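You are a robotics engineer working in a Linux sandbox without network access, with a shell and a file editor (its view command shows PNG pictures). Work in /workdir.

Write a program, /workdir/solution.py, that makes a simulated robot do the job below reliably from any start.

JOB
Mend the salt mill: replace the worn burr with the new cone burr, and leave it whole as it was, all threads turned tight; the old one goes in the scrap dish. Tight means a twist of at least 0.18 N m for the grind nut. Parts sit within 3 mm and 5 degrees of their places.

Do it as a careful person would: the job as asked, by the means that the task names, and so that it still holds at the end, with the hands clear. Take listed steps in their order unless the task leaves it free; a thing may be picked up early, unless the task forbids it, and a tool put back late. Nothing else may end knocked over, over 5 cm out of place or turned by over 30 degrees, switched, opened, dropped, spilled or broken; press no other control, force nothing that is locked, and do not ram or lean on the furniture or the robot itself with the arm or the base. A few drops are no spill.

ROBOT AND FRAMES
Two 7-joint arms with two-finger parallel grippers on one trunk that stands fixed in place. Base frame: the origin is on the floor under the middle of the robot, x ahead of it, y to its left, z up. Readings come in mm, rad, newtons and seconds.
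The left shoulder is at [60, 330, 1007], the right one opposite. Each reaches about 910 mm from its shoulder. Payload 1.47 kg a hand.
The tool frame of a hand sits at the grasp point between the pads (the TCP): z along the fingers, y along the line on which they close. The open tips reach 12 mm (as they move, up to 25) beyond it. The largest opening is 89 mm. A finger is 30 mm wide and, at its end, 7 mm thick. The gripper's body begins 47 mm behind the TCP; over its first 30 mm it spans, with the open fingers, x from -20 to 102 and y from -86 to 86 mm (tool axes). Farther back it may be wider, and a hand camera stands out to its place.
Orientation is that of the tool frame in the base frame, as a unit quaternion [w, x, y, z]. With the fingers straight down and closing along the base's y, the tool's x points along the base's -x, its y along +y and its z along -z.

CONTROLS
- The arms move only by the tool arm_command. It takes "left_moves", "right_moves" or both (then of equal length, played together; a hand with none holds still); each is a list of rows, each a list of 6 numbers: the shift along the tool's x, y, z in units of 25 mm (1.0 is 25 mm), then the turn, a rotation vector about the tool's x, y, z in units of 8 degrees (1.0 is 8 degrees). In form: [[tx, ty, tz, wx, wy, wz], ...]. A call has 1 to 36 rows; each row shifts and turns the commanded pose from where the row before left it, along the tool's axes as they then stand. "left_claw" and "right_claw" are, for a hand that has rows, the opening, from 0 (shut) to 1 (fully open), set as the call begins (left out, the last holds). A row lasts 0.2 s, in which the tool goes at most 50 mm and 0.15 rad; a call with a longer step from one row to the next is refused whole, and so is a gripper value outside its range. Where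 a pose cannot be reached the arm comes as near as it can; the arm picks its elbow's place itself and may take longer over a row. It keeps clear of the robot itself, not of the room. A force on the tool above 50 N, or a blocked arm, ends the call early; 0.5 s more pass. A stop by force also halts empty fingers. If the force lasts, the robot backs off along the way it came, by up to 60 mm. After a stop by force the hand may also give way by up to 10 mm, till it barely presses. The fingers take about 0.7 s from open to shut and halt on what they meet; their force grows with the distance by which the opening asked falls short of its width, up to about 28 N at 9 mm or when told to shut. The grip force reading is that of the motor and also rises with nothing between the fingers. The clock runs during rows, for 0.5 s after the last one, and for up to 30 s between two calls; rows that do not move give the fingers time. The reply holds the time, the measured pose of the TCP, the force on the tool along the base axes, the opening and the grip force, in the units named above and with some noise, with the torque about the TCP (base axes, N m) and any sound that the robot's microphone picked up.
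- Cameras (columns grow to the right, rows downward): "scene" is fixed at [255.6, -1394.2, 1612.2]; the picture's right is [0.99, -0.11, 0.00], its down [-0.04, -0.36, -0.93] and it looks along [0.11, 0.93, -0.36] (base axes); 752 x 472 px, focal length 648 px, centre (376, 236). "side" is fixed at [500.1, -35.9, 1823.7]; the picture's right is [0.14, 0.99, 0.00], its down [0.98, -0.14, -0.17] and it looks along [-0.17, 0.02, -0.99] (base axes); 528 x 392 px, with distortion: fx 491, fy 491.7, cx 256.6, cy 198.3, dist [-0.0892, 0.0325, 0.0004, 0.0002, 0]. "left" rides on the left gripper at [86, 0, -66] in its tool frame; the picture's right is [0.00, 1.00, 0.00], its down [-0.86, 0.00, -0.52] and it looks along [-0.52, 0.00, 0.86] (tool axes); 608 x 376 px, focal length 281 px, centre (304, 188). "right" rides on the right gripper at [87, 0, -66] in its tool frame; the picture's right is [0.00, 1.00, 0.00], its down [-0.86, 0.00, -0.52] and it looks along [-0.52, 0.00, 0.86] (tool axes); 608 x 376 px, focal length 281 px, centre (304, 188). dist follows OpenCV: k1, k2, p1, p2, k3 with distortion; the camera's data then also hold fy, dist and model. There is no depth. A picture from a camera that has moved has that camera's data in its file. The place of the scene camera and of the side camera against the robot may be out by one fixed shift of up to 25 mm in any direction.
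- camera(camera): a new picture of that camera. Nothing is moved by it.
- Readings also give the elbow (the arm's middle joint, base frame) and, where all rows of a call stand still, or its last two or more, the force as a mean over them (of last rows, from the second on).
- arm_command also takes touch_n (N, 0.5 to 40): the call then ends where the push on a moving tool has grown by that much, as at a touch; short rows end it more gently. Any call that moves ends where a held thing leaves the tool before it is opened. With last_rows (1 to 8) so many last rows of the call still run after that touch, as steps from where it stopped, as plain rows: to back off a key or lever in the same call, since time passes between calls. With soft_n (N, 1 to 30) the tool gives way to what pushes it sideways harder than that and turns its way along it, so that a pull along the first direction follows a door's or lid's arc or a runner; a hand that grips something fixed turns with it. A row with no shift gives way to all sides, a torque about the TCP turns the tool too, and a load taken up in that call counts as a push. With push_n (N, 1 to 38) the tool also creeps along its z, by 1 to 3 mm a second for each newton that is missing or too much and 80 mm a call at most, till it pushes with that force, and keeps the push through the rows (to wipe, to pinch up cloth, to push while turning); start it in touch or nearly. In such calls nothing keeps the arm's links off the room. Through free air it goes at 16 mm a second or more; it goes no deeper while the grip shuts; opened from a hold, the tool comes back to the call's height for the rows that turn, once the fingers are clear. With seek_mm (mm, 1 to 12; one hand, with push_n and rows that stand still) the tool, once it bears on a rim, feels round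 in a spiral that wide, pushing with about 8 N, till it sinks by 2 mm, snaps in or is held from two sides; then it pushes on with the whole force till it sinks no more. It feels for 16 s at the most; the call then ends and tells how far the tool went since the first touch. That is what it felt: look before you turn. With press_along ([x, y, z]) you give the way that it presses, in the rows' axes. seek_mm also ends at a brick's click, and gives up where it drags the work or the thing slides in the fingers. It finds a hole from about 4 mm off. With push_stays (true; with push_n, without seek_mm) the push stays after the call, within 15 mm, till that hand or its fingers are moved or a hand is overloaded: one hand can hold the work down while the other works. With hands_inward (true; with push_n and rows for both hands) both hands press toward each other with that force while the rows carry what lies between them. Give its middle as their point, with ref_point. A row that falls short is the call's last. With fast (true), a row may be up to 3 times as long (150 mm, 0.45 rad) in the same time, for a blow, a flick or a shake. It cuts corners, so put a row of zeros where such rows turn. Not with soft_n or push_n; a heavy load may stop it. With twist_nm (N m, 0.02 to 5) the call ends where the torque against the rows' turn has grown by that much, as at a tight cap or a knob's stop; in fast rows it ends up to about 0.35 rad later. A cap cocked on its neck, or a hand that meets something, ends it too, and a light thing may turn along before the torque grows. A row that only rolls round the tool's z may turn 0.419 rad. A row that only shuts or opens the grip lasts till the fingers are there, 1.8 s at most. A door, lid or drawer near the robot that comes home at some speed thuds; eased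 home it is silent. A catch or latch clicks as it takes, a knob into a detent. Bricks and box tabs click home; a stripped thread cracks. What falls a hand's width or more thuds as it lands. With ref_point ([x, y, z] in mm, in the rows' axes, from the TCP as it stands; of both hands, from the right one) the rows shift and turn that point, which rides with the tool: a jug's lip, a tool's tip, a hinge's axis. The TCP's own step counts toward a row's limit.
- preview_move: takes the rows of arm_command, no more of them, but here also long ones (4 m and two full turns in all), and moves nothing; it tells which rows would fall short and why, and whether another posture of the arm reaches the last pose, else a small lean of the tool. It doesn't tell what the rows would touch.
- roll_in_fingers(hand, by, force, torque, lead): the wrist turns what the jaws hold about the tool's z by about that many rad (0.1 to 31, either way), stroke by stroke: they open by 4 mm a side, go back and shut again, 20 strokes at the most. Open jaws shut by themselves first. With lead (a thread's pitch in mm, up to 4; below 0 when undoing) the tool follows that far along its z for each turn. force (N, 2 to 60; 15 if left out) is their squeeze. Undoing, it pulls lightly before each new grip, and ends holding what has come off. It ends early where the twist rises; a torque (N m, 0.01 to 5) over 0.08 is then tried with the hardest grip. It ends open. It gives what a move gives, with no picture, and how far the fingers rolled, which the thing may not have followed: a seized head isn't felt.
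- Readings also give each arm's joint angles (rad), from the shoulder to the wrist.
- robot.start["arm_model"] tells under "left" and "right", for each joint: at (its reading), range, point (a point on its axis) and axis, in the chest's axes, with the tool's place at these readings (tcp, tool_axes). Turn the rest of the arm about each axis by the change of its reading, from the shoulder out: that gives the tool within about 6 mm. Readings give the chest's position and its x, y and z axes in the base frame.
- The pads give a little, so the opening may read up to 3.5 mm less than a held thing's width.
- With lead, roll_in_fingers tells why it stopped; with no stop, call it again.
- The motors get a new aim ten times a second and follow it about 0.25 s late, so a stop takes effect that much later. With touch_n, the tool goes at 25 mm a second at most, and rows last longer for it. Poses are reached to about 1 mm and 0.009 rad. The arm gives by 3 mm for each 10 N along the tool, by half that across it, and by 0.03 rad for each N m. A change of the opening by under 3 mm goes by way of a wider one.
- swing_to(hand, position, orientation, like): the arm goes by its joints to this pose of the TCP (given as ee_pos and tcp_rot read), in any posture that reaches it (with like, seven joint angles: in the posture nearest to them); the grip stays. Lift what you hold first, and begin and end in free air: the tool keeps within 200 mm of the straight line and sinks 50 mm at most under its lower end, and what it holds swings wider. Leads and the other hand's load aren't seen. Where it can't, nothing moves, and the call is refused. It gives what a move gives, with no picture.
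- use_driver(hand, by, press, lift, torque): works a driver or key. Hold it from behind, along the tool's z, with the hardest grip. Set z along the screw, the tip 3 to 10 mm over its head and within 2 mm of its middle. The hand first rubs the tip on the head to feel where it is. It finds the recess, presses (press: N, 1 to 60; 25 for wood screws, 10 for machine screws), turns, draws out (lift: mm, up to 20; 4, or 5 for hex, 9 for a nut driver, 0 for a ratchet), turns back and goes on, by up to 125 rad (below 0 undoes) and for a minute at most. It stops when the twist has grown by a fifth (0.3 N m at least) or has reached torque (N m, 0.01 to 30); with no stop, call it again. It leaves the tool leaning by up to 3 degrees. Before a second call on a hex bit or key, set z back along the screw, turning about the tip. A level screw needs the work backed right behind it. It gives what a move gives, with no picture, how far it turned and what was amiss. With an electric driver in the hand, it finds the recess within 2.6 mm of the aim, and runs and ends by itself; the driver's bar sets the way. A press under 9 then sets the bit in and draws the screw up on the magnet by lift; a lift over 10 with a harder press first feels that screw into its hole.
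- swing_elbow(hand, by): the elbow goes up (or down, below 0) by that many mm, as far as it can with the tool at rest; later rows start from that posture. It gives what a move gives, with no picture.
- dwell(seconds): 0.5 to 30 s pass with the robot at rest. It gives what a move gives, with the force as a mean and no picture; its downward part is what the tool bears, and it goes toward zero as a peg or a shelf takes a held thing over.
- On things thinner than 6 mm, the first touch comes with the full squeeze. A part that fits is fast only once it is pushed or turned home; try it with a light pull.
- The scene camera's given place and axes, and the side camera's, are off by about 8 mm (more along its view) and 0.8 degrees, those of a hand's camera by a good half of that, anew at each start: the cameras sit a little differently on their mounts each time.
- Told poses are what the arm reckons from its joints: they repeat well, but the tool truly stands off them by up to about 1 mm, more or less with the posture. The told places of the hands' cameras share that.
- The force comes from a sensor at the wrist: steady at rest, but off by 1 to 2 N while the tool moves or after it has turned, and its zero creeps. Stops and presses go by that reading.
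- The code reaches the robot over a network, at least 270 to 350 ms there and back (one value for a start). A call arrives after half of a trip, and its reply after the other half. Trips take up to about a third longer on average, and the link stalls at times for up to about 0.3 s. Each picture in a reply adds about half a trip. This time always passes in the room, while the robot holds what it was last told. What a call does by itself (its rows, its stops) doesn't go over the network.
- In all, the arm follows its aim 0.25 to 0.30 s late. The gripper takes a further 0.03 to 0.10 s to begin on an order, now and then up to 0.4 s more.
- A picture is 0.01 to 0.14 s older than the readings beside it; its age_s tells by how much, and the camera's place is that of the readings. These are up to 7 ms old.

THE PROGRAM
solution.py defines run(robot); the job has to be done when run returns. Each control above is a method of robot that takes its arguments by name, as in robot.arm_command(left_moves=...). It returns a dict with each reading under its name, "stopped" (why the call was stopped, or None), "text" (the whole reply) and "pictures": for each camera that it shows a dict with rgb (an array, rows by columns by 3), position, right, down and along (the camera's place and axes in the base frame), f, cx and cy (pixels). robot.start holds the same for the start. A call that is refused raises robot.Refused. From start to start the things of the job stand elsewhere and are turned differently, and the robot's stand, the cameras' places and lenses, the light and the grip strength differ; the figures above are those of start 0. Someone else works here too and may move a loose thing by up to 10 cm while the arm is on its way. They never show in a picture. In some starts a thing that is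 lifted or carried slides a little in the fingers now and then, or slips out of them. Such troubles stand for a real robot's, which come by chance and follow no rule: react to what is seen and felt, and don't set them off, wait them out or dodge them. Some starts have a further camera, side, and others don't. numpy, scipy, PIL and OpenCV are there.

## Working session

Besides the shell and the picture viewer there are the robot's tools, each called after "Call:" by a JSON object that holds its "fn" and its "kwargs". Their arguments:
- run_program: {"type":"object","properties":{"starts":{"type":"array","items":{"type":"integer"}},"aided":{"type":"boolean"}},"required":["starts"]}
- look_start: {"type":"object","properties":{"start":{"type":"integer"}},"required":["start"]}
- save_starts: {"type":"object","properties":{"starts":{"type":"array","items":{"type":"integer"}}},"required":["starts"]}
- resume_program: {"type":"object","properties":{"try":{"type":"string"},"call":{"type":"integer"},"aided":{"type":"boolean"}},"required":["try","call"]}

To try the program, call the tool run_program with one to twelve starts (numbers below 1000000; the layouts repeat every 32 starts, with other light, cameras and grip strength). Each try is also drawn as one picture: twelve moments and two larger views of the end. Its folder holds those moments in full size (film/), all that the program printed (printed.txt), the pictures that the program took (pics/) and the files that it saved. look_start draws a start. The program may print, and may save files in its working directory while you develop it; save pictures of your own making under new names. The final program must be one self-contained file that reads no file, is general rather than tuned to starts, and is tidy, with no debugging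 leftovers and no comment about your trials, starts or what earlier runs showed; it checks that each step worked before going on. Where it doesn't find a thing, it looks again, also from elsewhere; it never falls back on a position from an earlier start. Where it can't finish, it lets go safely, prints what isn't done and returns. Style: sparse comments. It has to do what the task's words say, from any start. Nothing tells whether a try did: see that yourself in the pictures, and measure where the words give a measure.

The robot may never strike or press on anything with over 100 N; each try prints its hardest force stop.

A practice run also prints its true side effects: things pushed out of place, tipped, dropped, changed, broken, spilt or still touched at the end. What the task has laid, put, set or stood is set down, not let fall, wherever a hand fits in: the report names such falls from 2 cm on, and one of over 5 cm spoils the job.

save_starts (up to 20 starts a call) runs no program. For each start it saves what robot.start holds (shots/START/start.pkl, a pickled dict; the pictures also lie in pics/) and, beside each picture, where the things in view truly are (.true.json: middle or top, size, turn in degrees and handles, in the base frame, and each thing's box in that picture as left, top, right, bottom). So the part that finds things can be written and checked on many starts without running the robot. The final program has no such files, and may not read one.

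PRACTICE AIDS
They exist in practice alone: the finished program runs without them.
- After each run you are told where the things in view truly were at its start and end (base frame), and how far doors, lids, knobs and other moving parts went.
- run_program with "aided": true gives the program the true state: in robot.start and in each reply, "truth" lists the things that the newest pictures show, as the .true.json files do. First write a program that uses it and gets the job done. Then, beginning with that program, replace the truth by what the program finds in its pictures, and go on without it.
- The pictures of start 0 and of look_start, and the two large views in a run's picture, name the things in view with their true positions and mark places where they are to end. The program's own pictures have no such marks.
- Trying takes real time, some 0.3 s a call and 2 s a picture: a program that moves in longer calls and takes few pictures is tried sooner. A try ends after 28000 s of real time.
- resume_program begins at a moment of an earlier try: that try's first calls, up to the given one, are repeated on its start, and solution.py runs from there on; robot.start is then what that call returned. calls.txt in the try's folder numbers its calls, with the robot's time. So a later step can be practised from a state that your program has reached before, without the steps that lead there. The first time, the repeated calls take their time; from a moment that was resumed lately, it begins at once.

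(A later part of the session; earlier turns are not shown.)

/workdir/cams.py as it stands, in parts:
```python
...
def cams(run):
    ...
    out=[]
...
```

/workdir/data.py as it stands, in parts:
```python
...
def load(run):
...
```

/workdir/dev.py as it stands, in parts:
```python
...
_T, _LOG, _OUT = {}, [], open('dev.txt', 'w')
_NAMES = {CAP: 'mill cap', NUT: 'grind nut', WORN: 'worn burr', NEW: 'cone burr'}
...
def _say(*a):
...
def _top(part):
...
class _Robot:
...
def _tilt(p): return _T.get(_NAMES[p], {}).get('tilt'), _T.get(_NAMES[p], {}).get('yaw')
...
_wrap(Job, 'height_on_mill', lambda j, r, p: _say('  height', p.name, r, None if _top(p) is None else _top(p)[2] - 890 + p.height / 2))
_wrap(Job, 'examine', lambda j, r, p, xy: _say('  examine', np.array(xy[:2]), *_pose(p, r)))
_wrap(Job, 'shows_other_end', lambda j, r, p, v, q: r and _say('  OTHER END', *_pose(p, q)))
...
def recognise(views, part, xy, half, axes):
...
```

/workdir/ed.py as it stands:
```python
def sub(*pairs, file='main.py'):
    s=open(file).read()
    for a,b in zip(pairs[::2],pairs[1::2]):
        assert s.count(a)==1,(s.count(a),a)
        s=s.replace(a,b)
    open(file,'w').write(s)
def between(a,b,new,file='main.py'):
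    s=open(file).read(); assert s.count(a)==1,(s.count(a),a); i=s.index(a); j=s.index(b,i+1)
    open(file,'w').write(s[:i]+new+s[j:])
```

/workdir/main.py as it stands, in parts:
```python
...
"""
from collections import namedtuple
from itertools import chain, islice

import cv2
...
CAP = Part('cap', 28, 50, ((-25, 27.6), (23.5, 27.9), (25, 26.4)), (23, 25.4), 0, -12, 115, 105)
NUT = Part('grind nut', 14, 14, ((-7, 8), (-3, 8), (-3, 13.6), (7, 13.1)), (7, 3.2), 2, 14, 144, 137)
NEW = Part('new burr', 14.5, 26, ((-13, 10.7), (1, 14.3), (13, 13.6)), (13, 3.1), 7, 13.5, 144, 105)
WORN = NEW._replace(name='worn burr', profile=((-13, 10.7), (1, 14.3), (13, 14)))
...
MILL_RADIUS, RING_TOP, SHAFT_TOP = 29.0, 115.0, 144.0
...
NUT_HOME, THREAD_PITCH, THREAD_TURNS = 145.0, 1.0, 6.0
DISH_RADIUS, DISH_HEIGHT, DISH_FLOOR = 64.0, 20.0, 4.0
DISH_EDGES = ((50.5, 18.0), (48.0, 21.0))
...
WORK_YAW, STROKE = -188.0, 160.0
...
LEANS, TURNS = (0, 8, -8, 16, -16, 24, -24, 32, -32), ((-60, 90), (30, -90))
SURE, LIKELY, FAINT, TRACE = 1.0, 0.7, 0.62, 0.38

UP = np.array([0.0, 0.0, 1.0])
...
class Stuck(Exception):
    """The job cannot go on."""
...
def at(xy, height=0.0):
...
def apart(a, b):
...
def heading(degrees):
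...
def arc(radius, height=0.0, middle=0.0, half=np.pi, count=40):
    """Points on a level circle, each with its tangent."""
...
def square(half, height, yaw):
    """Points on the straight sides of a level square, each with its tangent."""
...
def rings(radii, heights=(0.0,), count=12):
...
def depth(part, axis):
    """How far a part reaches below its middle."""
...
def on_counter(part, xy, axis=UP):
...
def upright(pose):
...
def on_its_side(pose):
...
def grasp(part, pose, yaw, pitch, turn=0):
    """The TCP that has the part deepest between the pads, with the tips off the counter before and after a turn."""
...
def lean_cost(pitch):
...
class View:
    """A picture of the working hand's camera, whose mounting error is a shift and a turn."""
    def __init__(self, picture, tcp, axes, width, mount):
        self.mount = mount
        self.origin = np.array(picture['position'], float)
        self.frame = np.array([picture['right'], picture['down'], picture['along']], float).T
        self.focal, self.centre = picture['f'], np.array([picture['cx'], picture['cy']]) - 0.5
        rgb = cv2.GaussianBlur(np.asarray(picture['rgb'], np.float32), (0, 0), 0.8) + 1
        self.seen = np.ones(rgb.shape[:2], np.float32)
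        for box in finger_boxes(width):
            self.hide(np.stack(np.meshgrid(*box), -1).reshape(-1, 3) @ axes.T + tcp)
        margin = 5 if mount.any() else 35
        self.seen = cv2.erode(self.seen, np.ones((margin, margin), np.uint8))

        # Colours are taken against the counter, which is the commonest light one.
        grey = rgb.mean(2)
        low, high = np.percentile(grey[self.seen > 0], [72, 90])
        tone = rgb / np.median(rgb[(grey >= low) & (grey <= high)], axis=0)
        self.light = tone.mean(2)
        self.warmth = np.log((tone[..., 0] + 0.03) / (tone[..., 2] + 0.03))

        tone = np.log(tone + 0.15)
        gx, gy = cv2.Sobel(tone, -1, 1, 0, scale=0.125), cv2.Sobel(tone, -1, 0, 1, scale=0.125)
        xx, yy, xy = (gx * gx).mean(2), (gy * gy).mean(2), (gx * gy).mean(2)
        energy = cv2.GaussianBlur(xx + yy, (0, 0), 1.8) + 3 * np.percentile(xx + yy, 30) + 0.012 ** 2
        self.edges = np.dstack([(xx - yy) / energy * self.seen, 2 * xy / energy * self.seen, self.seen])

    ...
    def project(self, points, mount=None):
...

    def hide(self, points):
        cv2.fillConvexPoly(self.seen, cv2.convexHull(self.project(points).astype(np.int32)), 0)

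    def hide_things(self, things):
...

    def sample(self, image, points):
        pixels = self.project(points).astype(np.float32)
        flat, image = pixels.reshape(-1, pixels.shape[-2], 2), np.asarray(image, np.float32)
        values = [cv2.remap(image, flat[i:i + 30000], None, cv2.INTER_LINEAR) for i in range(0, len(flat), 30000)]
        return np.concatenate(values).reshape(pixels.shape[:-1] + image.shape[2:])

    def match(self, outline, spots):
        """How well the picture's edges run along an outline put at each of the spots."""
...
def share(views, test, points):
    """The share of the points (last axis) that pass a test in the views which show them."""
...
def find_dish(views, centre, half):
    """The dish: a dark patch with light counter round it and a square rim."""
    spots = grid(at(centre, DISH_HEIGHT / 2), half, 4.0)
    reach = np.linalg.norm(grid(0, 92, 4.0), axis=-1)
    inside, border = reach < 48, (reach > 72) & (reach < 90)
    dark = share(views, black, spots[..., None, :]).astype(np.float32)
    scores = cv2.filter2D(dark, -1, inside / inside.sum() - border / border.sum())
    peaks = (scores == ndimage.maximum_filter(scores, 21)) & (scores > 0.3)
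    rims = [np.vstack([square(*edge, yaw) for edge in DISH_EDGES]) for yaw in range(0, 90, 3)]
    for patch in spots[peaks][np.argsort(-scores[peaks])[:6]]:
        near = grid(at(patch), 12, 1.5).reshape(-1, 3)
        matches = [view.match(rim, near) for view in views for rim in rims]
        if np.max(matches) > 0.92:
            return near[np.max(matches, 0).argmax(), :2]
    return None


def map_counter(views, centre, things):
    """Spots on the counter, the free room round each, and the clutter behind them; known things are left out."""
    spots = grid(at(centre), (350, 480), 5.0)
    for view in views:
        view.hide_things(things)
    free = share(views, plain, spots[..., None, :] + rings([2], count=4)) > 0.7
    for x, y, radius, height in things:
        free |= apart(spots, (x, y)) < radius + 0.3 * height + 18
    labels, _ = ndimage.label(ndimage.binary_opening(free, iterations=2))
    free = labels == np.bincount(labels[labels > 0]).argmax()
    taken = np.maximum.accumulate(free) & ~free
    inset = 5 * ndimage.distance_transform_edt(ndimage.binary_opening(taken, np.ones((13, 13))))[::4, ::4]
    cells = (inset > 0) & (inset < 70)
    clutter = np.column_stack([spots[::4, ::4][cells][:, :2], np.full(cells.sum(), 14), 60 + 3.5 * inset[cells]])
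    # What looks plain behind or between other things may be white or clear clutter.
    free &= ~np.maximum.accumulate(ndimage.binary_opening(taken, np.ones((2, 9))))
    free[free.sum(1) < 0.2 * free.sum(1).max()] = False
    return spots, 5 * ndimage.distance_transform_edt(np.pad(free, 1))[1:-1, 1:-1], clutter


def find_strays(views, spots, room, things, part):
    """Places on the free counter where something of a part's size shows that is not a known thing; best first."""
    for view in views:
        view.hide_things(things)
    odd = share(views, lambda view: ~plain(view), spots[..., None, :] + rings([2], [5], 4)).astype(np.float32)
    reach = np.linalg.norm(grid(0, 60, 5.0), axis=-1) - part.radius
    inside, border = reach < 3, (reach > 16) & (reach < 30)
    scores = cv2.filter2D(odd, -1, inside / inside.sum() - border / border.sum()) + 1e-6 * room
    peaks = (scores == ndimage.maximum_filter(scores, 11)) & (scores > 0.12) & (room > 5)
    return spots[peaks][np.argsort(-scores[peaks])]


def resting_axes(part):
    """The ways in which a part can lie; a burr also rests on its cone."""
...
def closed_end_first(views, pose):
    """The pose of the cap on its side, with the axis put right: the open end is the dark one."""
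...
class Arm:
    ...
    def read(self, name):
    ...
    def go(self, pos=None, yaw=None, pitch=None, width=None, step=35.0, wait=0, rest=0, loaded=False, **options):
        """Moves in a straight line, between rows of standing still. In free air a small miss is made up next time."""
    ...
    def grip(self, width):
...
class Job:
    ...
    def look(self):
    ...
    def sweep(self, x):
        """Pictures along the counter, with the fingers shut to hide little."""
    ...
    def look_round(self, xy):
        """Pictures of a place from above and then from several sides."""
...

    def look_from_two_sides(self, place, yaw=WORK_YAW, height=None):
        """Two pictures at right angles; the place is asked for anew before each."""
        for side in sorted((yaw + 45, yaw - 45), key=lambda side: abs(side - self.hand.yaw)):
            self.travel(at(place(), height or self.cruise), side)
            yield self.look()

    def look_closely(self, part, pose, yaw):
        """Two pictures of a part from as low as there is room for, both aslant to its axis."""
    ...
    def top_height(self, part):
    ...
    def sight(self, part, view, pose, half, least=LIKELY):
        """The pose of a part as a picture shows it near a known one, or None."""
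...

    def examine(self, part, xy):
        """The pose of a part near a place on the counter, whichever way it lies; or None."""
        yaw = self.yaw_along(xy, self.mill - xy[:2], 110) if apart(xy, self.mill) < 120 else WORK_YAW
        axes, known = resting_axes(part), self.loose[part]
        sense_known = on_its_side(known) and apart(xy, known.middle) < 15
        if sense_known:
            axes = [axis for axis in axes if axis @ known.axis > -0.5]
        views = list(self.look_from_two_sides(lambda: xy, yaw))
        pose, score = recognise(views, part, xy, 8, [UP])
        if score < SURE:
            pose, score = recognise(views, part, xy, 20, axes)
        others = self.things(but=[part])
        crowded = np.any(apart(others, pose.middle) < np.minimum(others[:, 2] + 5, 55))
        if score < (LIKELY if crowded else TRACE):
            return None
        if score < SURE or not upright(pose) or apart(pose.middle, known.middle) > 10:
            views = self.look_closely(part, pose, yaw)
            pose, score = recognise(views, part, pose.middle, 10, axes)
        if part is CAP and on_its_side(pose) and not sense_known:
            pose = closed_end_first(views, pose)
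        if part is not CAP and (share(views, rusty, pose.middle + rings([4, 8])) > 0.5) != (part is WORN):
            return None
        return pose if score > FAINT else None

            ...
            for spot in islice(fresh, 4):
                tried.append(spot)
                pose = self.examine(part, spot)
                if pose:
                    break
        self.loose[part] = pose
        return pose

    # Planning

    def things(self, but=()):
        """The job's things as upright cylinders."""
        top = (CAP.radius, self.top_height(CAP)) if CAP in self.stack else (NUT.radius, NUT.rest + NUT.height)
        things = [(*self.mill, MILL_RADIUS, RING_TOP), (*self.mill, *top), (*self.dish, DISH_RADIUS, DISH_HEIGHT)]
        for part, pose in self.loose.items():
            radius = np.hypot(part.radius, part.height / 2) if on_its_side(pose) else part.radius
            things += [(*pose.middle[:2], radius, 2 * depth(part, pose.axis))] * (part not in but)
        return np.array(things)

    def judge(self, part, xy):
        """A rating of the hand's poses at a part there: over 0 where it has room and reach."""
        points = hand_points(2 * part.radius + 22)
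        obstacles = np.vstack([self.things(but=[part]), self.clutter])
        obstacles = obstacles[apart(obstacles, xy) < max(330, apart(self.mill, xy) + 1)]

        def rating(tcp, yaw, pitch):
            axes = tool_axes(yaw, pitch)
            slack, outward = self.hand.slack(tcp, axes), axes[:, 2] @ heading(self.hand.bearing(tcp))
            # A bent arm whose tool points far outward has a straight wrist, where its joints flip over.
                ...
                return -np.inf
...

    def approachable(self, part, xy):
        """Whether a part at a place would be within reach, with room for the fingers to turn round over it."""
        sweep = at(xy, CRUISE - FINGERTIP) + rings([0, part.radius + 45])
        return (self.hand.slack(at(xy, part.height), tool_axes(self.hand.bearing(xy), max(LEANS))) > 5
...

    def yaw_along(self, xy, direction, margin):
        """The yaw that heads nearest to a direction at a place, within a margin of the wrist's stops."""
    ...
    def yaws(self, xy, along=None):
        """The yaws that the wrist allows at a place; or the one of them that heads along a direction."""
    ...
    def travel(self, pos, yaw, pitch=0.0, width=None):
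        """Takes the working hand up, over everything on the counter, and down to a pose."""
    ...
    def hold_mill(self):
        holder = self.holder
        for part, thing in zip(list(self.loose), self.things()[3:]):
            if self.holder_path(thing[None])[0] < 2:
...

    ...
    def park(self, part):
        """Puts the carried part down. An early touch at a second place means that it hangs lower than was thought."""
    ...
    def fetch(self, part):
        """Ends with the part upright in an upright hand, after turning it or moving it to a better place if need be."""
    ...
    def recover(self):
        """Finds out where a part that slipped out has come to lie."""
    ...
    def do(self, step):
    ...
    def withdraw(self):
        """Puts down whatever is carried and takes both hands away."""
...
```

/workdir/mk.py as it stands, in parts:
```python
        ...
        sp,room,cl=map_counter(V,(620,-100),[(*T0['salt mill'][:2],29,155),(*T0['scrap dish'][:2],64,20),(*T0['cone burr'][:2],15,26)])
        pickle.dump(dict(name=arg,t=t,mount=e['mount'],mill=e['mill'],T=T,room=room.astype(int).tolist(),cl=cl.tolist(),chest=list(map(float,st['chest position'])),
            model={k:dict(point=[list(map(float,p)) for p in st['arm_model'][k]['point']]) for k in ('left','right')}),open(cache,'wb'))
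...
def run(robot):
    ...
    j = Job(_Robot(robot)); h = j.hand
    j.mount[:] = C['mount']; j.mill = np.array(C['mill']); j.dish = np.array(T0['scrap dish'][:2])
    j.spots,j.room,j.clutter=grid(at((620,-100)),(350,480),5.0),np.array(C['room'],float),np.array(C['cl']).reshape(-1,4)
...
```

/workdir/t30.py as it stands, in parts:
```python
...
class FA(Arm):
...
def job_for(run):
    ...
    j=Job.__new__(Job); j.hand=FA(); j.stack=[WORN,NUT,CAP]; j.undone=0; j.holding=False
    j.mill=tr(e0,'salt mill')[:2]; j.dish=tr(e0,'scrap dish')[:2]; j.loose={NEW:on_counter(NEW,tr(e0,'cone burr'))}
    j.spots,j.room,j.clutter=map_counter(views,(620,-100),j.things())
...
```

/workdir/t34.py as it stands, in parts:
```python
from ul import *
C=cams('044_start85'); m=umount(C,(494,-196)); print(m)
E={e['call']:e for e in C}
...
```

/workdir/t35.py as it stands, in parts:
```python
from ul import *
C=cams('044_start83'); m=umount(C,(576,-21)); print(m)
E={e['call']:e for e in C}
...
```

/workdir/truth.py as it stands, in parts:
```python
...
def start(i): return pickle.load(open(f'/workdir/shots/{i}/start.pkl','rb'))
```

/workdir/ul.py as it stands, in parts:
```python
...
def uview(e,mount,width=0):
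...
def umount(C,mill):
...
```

View /workdir/v/a.png

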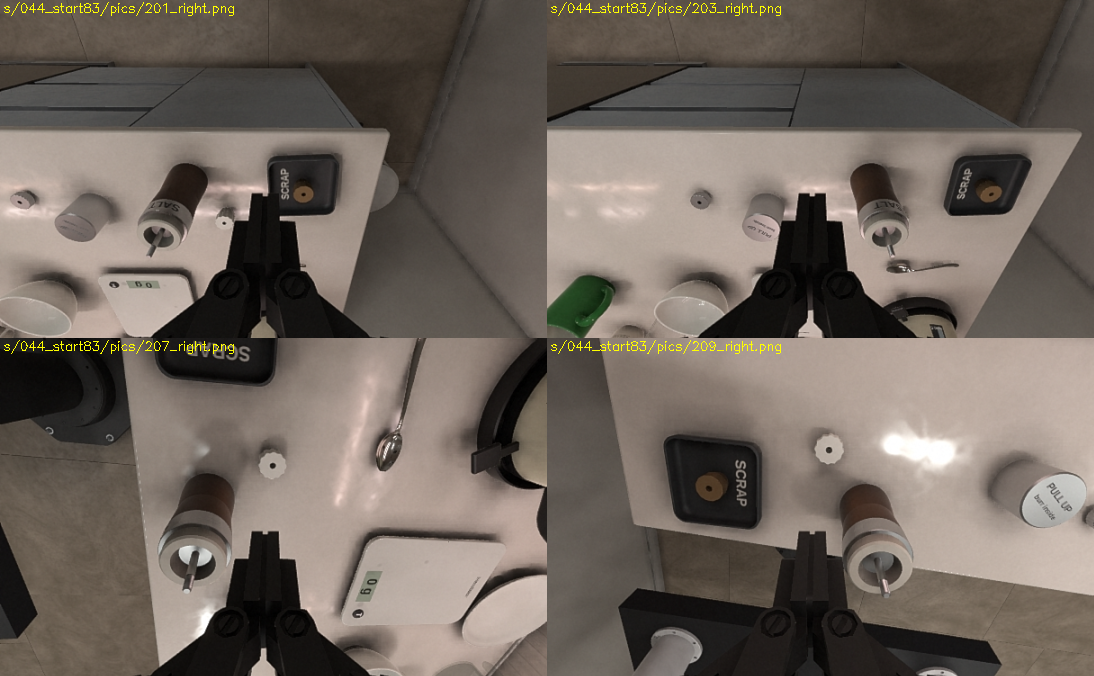

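```bash
cd /workdir
python - <<'E'
from ed import *
sub('''from collections import namedtuple
from itertools import chain, islice
''','''from collections import namedtuple
from copy import copy
''')
sub('''            self.hide(np.stack(np.meshgrid(*box), -1).reshape(-1, 3) @ axes.T + tcp)
''','''            self.blank(self.seen, np.stack(np.meshgrid(*box), -1).reshape(-1, 3) @ axes.T + tcp)
''')
between('    def hide(self, points):','    def sample(self, image, points):','''    def blank(self, image, points):
        cv2.fillConvexPoly(image, cv2.convexHull(np.round(self.project(points)).astype(np.int32)), 0)

    def without(self, things):
        """A copy with upright cylinders (x, y, radius, height) left out; of the dish, all but its corners."""
        view = copy(self)
        view.seen = self.seen.copy()
        for x, y, radius, height in things:
            self.blank(view.seen, at((x, y)) + rings([min(radius, DISH_EDGES[0][0]) + 6], (0, height + 3), 24))
        view.edges = self.edges * view.seen[..., None]
        return view

''')
sub('''    for view in views:
        view.hide_things(things)
    free = share(views, plain''','''    free = share([view.without(things) for view in views], plain''')
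sub('''def find_strays(views, spots, room, things, part):
    """Places on the free counter where something of a part's size shows that is not a known thing; best first."""
    for view in views:
        view.hide_things(things)
''','''def find_strays(views, spots, room, part):
    """Places on the free counter where something of a part's size shows; best first."""
''')
between('    def examine(self, part, xy):','    # Planning','''    def unexplained(self, views, part):
        """Pictures less the mill, the dish and the other parts, where these show at their known places."""
        views = list(views)
        gone = [other for other, known in self.loose.items()
                if other is part or not any(self.sight(other, view, known, 6) for view in views)]
        return [view.without(self.things(but=gone)) for view in views]

    def examine(self, part, xy, overview):
        """The pose of a part near a place on the counter, whichever way it lies, or None; adds to the overview."""
        yaw = self.yaw_along(xy, self.mill - xy[:2], 110) if apart(xy, self.mill) < 120 else WORK_YAW
        axes, known = resting_axes(part), self.loose[part]
        sense_known = on_its_side(known) and apart(xy, known.middle) < 15
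        if sense_known:
            axes = [axis for axis in axes if axis @ known.axis > -0.5]
        views = self.unexplained(self.look_from_two_sides(lambda: xy, yaw), part)
        overview += views
        pose, score = recognise(views, part, xy, 8, [UP])
        if score < SURE:
            pose, score = recognise(views, part, xy, 20, axes)
        if score < TRACE:
            return None
        if score < SURE or not upright(pose) or apart(pose.middle, known.middle) > 10:
            views = self.unexplained(self.look_closely(part, pose, yaw), part)
            pose, score = recognise(views, part, pose.middle, 10, axes)
        if part is CAP and on_its_side(pose) and not sense_known:
            pose = closed_end_first(views, pose)
        if part is not CAP and (share(views, rusty, pose.middle + rings([4, 8])) > 0.5) != (part is WORN):
            return None
        return pose if score > FAINT else None

    def places_to_search(self, part, overview):
        """Where a part was last, then the likeliest strays in an overview that is widened by and by."""
        tried = [self.loose[part].middle]
        yield tried[0]
        for count, views in ((2, ()), (3, self.sweep(450)), (3, self.look_round(tried[0])), (4, self.sweep(560))):
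            overview += self.unexplained(views, part)
            for _ in range(count):
                for spot in find_strays(overview, self.spots, self.room, part):
                    if apart(tried, spot).min() > 15 and self.approachable(part, spot):
                        tried.append(spot)
                        yield spot
                        break

    def find(self, part):
        overview = []
        for spot in self.places_to_search(part, overview):
            pose = self.examine(part, spot, overview)
            if pose:
                self.loose[part] = pose
                return pose
        raise Stuck(f'the {part.name} was not found on the counter')

''')
E
sed -i "s/_wrap(Job, 'examine', lambda j, r, p, xy: /_wrap(Job, 'examine', lambda j, r, p, xy, *a: /" dev.py
cat > t36.py <<'E'
# decoy scores with masks (runs 043), true scores for 044
from t30 import *
from ul import *
from multiprocessing import Pool
def one(run):
    j,_,L=job_for(run); out=[]
    import re
    ex=[e for e in L if 'look_from_two_sides' in e['tag']]
    t_cap=[float(l[1:l.index(']')]) for l in open(f'runs/{run}/dev.txt') if 'examine' in l and 'nut' in l][-1]
    for a,b in zip(ex[::2],ex[1::2]):
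        part=NUT if b['time']<t_cap+1 else CAP; xy=np.array(b['pos'])
        if xy[0]>750: continue
        near='closely' in b['tag']
        for p in ([NUT,NEW] if part is NUT else [CAP]):
            if p is NEW and apart(xy,j.loose[NEW].middle)<50: continue
            V=[view(e) for e in (a,b)]; j2=copy(j); j2.loose=dict(j.loose)
            if p is NEW: j2.loose[WORN]=j2.loose.pop(NEW)
            V=j2.unexplained(V,p)
            pose,s=recognise(V,p,xy,10 if near else 20,resting_axes(p))
            out.append(f"{'N' if near else 'f'}{p.name[0]}{s:.2f}"+(f"@{pose.middle[:2].astype(int)}" if s>0.45 else ''))
    return run+' '+' '.join(out)
for r in Pool(4).map(one,['043_start41','043_start58','043_start65','043_start70']): print(r)
for run,mill,dish,cases in (('044_start83',(576,-21),(581,148),(((161,163),0,(693,72),20),((172,174),0,(615,30),20),((177,179),51,(600,16),10))),
    ('044_start85',(494,-196),(556,-36),(((165,167),51,(601,-184),20),((176,178),0,(557,-125),20),((182,186),51,(557,-125),10)))):
    C=cams(run); m=umount(C,mill); E={e['call']:e for e in C}
    j=Job.__new__(Job); j.hand=FA(); j.stack=[]; j.undone=0; j.mill=np.array(mill,float); j.dish=np.array(dish,float); j.loose={}
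    b={'044_start83':(693,72),'044_start85':(601,-184)}[run]
    j.spots,j.room,j.clutter=map_counter([uview(e,m,0 if i<3 else 89) for i,e in enumerate(C[:9])],(620,-100),[(*mill,29,155),(*dish,64,20),(*b,15,26)])
    for calls,w,xy,h in cases:
        V=j.unexplained([uview(E[c],m,w or 51) for c in calls],NEW)
        print(run,calls,*recognise(V,NEW,xy,h,resting_axes(NEW)),find_strays(V,j.spots,j.room,NEW)[:4,:2].tolist())
E
time python t36.py
```

```text
043_start41 fg0.22 fn0.22 fg0.36 fn0.30 fg0.31 fn0.27 fg0.23 fg0.40 fn0.33 Ng0.25 Nn0.22 fg0.69@[511  57] fn0.41 Ng0.53@[509  56] Nn0.44 fc0.10 fc0.19 fc0.15
043_start58 fg0.24 fn0.27 fg0.27 fn0.25 fg0.27 fg0.12 fn0.19 Ng0.21 Nn0.18 fg0.72@[419   6] fn0.42 Ng0.73@[417  12] Nn0.45@[424  15] fg0.26 fn0.18 Ng0.28 Nn0.25 fc0.39 Nc0.32 fc0.17 fc0.15 fc0.20 fc0.25
043_start65 fg0.32 fn0.34 fg0.27 fg0.57@[486 238] fn0.42 Ng0.53@[467 237] Nn0.65@[469 227] fg0.24 fn0.19 fg0.31 fg0.31 fn0.28 fg0.52@[440 121] fn0.38 Ng0.62@[460 121] Nn0.41 fc0.25 fc0.22 fc0.27
043_start70 fg0.28 fn0.23 fg0.31 fn0.30 fg0.34 fg0.34 fn0.23 fg0.16 fn0.18 fg0.41 fg0.66@[435  89] fn0.45 Ng0.73@[433  95] Nn0.38 fg0.20 fn0.21 fg0.13 fn0.16 fc0.14 fc0.14 fc0.18 fc0.26 fc0.18
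044_start83 (161, 163) Pose(middle=array([671.18,  50.04, 903.87]), axis=array([-0.94, -0.22,  0.28])) 0.30674296381841687 [[620.0, 205.0], [645.0, 35.0], [605.0, 20.0], [545.0, 100.0]]
044_start83 (172, 174) Pose(middle=array([637.5 ,  30.71, 903.  ]), axis=array([-0., -0., -1.])) 0.604418959312599 [[630.0, 195.0], [600.0, 20.0], [580.0, -350.0], [645.0, 40.0]]
044_start83 (177, 179) Pose(middle=array([597.25,   6.56, 903.87]), axis=array([ 0.94, -0.21,  0.28])) 0.214939837728052 [[640.0, -150.0], [610.0, -275.0], [600.0, 20.0], [635.0, 195.0]]
044_start85 (165, 167) Pose(middle=array([ 614.79, -202.57,  903.87]), axis=array([-0.96,  0.1 ,  0.28])) 0.1955615013494039 [[615.0, -425.0], [545.0, -335.0], [580.0, 65.0], [490.0, -150.0]]
044_start85 (176, 178) Pose(middle=array([ 557.18, -126.16,  903.  ]), axis=array([-0., -0., -1.])) 0.7868437171728994 [[560.0, -120.0], [505.0, -155.0], [530.0, -330.0], [590.0, 25.0]]
044_start85 (182, 186) Pose(middle=array([ 557.48, -125.62,  903.  ]), axis=array([-0., -0., -1.])) 0.6048154972244504 [[500.0, -145.0], [535.0, -325.0], [560.0, -110.0], [610.0, 0.0]]
real	2m50.862s
user	4m48.087s
sys	0m16.404s
```

```bash
cd /workdir && python - <<'E'
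from ed import *
sub('DISH_RADIUS, DISH_HEIGHT, DISH_FLOOR = 64.0, 20.0, 4.0','DISH_HALF, DISH_CORNER, DISH_HEIGHT, DISH_FLOOR = 51.0, 18.0, 20.0, 4.0')
sub('''        """A copy with upright cylinders (x, y, radius, height) left out; of the dish, all but its corners."""
''','''        """A copy of the view with upright cylinders (x, y, radius, height) left out."""
''','''rings([min(radius, DISH_EDGES[0][0]) + 6], (0, height + 3), 24))''','''rings([radius + 7], (0, height + 3), 24))''')
sub('''    """The dish: a dark patch with light counter round it and a square rim."""''','''    """The x, y and yaw of the dish: a dark patch with light counter round it and a square rim."""''')
sub('''    rims = [np.vstack([square(*edge, yaw) for edge in DISH_EDGES]) for yaw in range(0, 90, 3)]
''','''    yaws = np.arange(0, 90, 3)
    rims = [np.vstack([square(*edge, yaw) for edge in DISH_EDGES]) for yaw in yaws]
''','''        matches = [view.match(rim, near) for view in views for rim in rims]
        if np.max(matches) > 0.92:
            return near[np.max(matches, 0).argmax(), :2]
''','''        matches = np.max([[view.match(rim, near) for rim in rims] for view in views], 0)
        if matches.max() > 0.92:
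            return np.array([*near[matches.max(0).argmax(), :2], yaws[matches.max(1).argmax()]])
''')
between('    def things(self, but=()):','    def judge(','''    def things(self, but=()):
        """The job's things as upright cylinders: two for the mill, one for each loose part, five for the dish."""
        top = (CAP.radius, self.top_height(CAP)) if CAP in self.stack else (NUT.radius, NUT.rest + NUT.height)
        things = [(*self.mill, MILL_RADIUS, RING_TOP), (*self.mill, *top)]
        for part, pose in self.loose.items():
            radius = np.hypot(part.radius, part.height / 2) if on_its_side(pose) else part.radius
            things += [(*pose.middle[:2], radius, 2 * depth(part, pose.axis))] * (part not in but)
        x, y, yaw = self.dish
        corners = arc(np.sqrt(2) * (DISH_HALF - DISH_CORNER), 0, np.radians(yaw), count=4)[:, :2] + (x, y)
        things += [(x, y, DISH_HALF, DISH_HEIGHT)] + [(*corner, DISH_CORNER, DISH_HEIGHT) for corner in corners]
        return np.array(things)

''')
sub('zip(list(self.loose), self.things()[3:])','zip(list(self.loose), self.things()[2:])')
E
sed -i "s/j.dish=tr(e0,'scrap dish')\[:2\]/j.dish=find_dish(views,(620,-100),(300,460)); j.dish_true=(*tr(e0,'scrap dish')[:2],e0['truth']['scrap dish']['yaw']%90)/" t30.py
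sed -i "s/(576,-21),(581,148)/(576,-21),(581,148,3)/; s/(494,-196),(556,-36)/(494,-196),(556,-36,10)/; s/(\*dish,64,20)/(*dish[:2],64,20)/; s/return run+' '+/return run+f' {j.dish} {j.dish_true} '+/" t36.py
sed -i "s/j.dish = np.array(T0\['scrap dish'\]\[:2\])/j.dish = np.array([*T0['scrap dish'][:2], C['dish_yaw']])/; s/pickle.dump(dict(name=arg,/pickle.dump(dict(dish_yaw=e['truth']['scrap dish']['yaw'],name=arg,/" mk.py; rm -f /tmp/case_*.pkl
python - <<'E'
from main import *
print(arc(np.sqrt(2)*33,0,0,count=4)[:,:2].round(1))
E
time OMP_NUM_THREADS=1 python t36.py | sed 's/np.float64//g; s/Pose(middle=array//; s/axis=array//'
```

```text
[[-33. -33.]
 [ 33. -33.]
 [ 33.  33.]
 [-33.  33.]]
043_start41 [475.5 101.   84. ] ((475.0), (100.0), 85.0) fg0.22 fn0.22 fg0.36 fn0.31 fg0.31 fn0.29 fg0.21 fg0.17 fn0.17 Ng0.11 Nn0.08 fg0.18 fn0.17 Ng0.10 Nn0.12 fc0.10 fc0.20 fc0.14
043_start58 [470.5  30.   66. ] ((471.0), (29.0), 65.0) fg0.24 fn0.27 fg0.29 fn0.23 fg0.30 fg0.14 fn0.11 Ng0.22 Nn0.18 fg0.26 fn0.32 Ng0.07 Nn0.17 fg0.23 fn0.17 Ng0.28 Nn0.25 fc0.39 Nc0.32 fc0.17 fc0.15 fc0.19 fc0.25
043_start65 [464. 180.  39.] ((465.0), (178.0), 39.0) fg0.32 fn0.34 fg0.27 fg0.26 fn0.17 Ng0.13 Nn0.23 fg0.23 fn0.19 fg0.31 fg0.31 fn0.28 fg0.28 fn0.24 Ng0.17 Nn0.18 fc0.25 fc0.21 fc0.23
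043_start70 [484. 123.  78.] ((483.0), (121.0), 78.0) fg0.28 fn0.23 fg0.30 fn0.29 fg0.16 fg0.31 fn0.26 fg0.16 fn0.18 fg0.32 fg0.29 fn0.32 Ng0.14 Nn0.16 fg0.12 fn0.23 fg0.13 fn0.16 fc0.14 fc0.14 fc0.16 fc0.26 fc0.17
044_start83 (161, 163) ([671.18,  50.04, 903.87]), ([-0.94, -0.22,  0.28])) 0.30674296381841687 [[645.0, 35.0], [645.0, 150.0], [605.0, 25.0], [565.0, 25.0]]
044_start83 (172, 174) ([637.5 ,  30.71, 903.  ]), ([-0., -0., -1.])) 0.604418959312599 [[600.0, 20.0], [580.0, -350.0], [645.0, 40.0], [640.0, -360.0]]
044_start83 (177, 179) ([598.13,  14.87, 903.87]), ([ 0.89, -0.36,  0.28])) 0.21586097597129067 [[640.0, -150.0], [610.0, -275.0], [600.0, 20.0], [645.0, 40.0]]
044_start85 (165, 167) ([ 614.79, -202.57,  903.87]), ([-0.96,  0.1 ,  0.28])) 0.1955615013494039 [[615.0, -425.0], [560.0, -120.0], [580.0, 65.0], [545.0, -335.0]]
044_start85 (176, 178) ([ 557.18, -126.16,  903.  ]), ([-0., -0., -1.])) 0.7868437171728994 [[560.0, -120.0], [530.0, -330.0], [505.0, -155.0], [610.0, -410.0]]
044_start85 (182, 186) ([ 557.48, -125.62,  903.  ]), ([-0., -0., -1.])) 0.6048154972244504 [[500.0, -140.0], [535.0, -325.0], [560.0, -110.0], [615.0, -5.0]]
real	2m47.371s
user	4m45.144s
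sys	0m7.803s
```

```bash
cd /workdir && python - <<'E'
from ed import *
sub('SURE, LIKELY, FAINT, TRACE = 1.0, 0.7, 0.62, 0.38','SURE, LIKELY, FAINT, TRACE = 1.0, 0.7, 0.48, 0.38')
E
grep -n FAINT main.py
cat > t37.py <<'E'
from t30 import *
from multiprocessing import Pool
import os
def one(run):
    cache=f'/tmp/job_{run}.pkl'
    if os.path.exists(cache): j=Job.__new__(Job); j.__dict__.update(pickle.load(open(cache,'rb'))); j.hand=FA()
    else:
        j,_,L=job_for(run); pickle.dump({k:v for k,v in j.__dict__.items() if k!='hand'},open(cache,'wb'))
    j.stack=[]; b=j.loose[NEW].middle.copy(); out=[]
    for d in (60,95):
        for a in range(0,360,30):
            p=b+d*heading(a+d); T=j.things(but=[NEW])
            i=np.unravel_index(apart(j.spots,p).argmin(),j.room.shape)
            if (apart(T,p)-T[:,2]).min()<22 or j.room[i]<15: continue
            pose=on_counter(NEW,p); r=j.judge(NEW,p)
            G={(yaw,pitch):r(grasp(NEW,pose,yaw,pitch),yaw,pitch) for yaw in j.yaws(p) for pitch in LEANS}
            best=max(G,key=lambda k:G[k]-lean_cost(k[1]))
            out.append((run,p[:2].round(),round(apart(p,j.hand.shoulder)),round(apart(p,j.mill)),G[best],best[1],max(G.values()),j.approachable(NEW,p)))
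    return out
runs={}
for p in ('034','038','040'):
    for r in sorted(glob.glob(f'runs/{p}_*')): runs[int(r.split('start')[1])%32]=os.path.basename(r)
print(sorted(runs))
R=sum(Pool(4).map(one,list(runs.values())),[])
print(len(R),'neg',sum(r[4]<0 for r in R),'fail',sum(r[4]-lean_cost(r[5])<-50 for r in R),'not approachable',sum(not r[7] for r in R))
for r in R:
    if r[4]<0 or not r[7]: print(r[0][-7:],*r[1:4],np.round(r[4]),r[5],np.round(r[6]),r[7],end=' | ')
E
time OMP_NUM_THREADS=1 python t37.py
```

```text
39:SURE, LIKELY, FAINT, TRACE = 1.0, 0.7, 0.48, 0.38
732:        return pose if score > FAINT else None
[0, 1, 2, 3, 4, 5, 6, 7, 8, 9, 10, 11, 12, 13, 14, 15, 16, 17, 18, 19, 20, 23, 25, 27, 28, 29, 30, 31]
461 neg 28 fail 7 not approachable 16
start46 [806. -95.] 782 250 -18.0 32 -18.0 True | start17 [ 681. -148.] 647 98 -15.0 8 -15.0 False | start17 [ 651. -156.] 616 85 -2.0 0 12.0 True | start17 [ 673. -113.] 650 71 -40.0 0 -40.0 True | start17 [ 689. -303.] 630 235 -38.0 0 -29.0 True | start19 [641.  42.] 690 91 -6.0 -8 -6.0 True | start19 [663.  20.] 697 96 -6.0 -8 -6.0 True | start19 [615.  18.] 655 55 -38.0 8 -38.0 True | start19 [733. 158.] 831 238 -inf 0 -inf False | start23 [ 684. -222.] 634 248 0.0 24 0.0 False | start28 [615. -45.] 624 52 -7.0 16 -7.0 True | start29 [ 718. -185.] 674 78 -43.0 0 -42.0 True | start29 [ 740. -267.] 683 148 -49.0 0 -49.0 False | start29 [ 748. -237.] 694 132 -56.0 -8 -55.0 False | start29 [ 740. -207.] 691 108 -56.0 -8 -55.0 False | start29 [ 742. -315.] 682 189 -39.0 8 -35.0 False | start29 [ 728. -151.] 692 80 -47.0 -8 -47.0 True | start31 [ 692. -253.] 636 191 -24.0 24 -24.0 False | start37 [ 721. -187.] 676 96 -12.0 8 -12.0 True | start40 [ 691. -221.] 640 161 -40.0 0 -34.0 False | start40 [ 699. -191.] 654 155 -52.0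 0 -47.0 False | start40 [ 691. -161.] 653 138 -6.0 8 -6.0 False | start40 [ 693. -269.] 636 193 -48.0 0 -33.0 False | start40 [ 717. -137.] 685 162 6.0 16 6.0 False | start43 [ 722. -210.] 673 153 -4.0 8 -4.0 True | start43 [ 744. -188.] 698 167 -22.0 16 -22.0 False | start43 [ 752. -158.] 713 170 -3.0 16 -3.0 False | start43 [ 746. -236.] 693 186 -55.0 8 -53.0 False | start47 [ 579. -126.] 558 64 -3.0 16 -3.0 True | start47 [ 625. -109.] 607 109 -8.0 0 4.0 True | 
real	4m30.858s
user	8m44.759s
sys	0m1.619s
```

```bash
cd /workdir && python - <<'E'
from ed import *
sub('rings([0, part.radius + 45])','rings([0, part.radius + 35])')
E
cat > droptest.py <<'E'

def run(robot):
    job = Job(_Robot(robot)); h = job.hand
    rng = np.random.default_rng(int(abs(robot.start['left_ee_pos'][0] * 10)))
    job.do(job.survey); job.do(job.remove_cap); job.do(job.remove_nut)
    res = []
    def trial(part):
        job.fetch(part)
        home = h.pos
        job.travel(at(home, job.cruise), WORK_YAW)
        way = (home - at(job.mill))[:2]; far = np.linalg.norm(way)
        d = rng.choice([part.radius + 22, part.radius + 45, 0.6 * far + 30, far])
        h.go(at(job.mill + way / far * (d + 25), job.cruise))
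        _say('DROP', part.name, round(d), 'call', job.robot.n)
        t0 = job.readings['time']
        try:
            h.go(at(job.mill + way / far * (d - 10), job.cruise), width=2 * part.radius + 4, step=10)
        except Dropped:
            job.recover()
        _say('LIES', part.name, _top(part), _tilt(part))
        tilt = _tilt(part)[0]
        job.do(lambda: (job.fetch(part), job.park(part)))
        res.append(f"{part.name[0]}{tilt}:{job.readings['time'] - t0:.0f}s" + ('' if _tilt(part)[0] < 5 else ' BAD'))
    parts = [NEW, NUT, CAP]
    for k in range(3):
        for part in list(parts):
            if job.readings['time'] > 1700: break
            try:
                trial(part)
            except (Stuck, Dropped, robot.Refused) as e:
                _T.pop(_NAMES[part], None)
                if h.load: h.load = None; h.grip(80)
                job.travel(at((400, -350), 280), -100)
                job.robot.camera(camera='scene'); job.look()
                res.append(f"FAIL {part.name} '{e}' at {job.readings['time']:.0f} true {_top(part)} {_tilt(part)}")
                _say(res[-1]); parts.remove(part); job.loose.pop(part, None)
    print(' '.join(res))
    job.withdraw()
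E
cat main.py dev.py droptest.py > solution.py; python -c "import ast;ast.parse(open('solution.py').read())"
```

```text
(no output)
```

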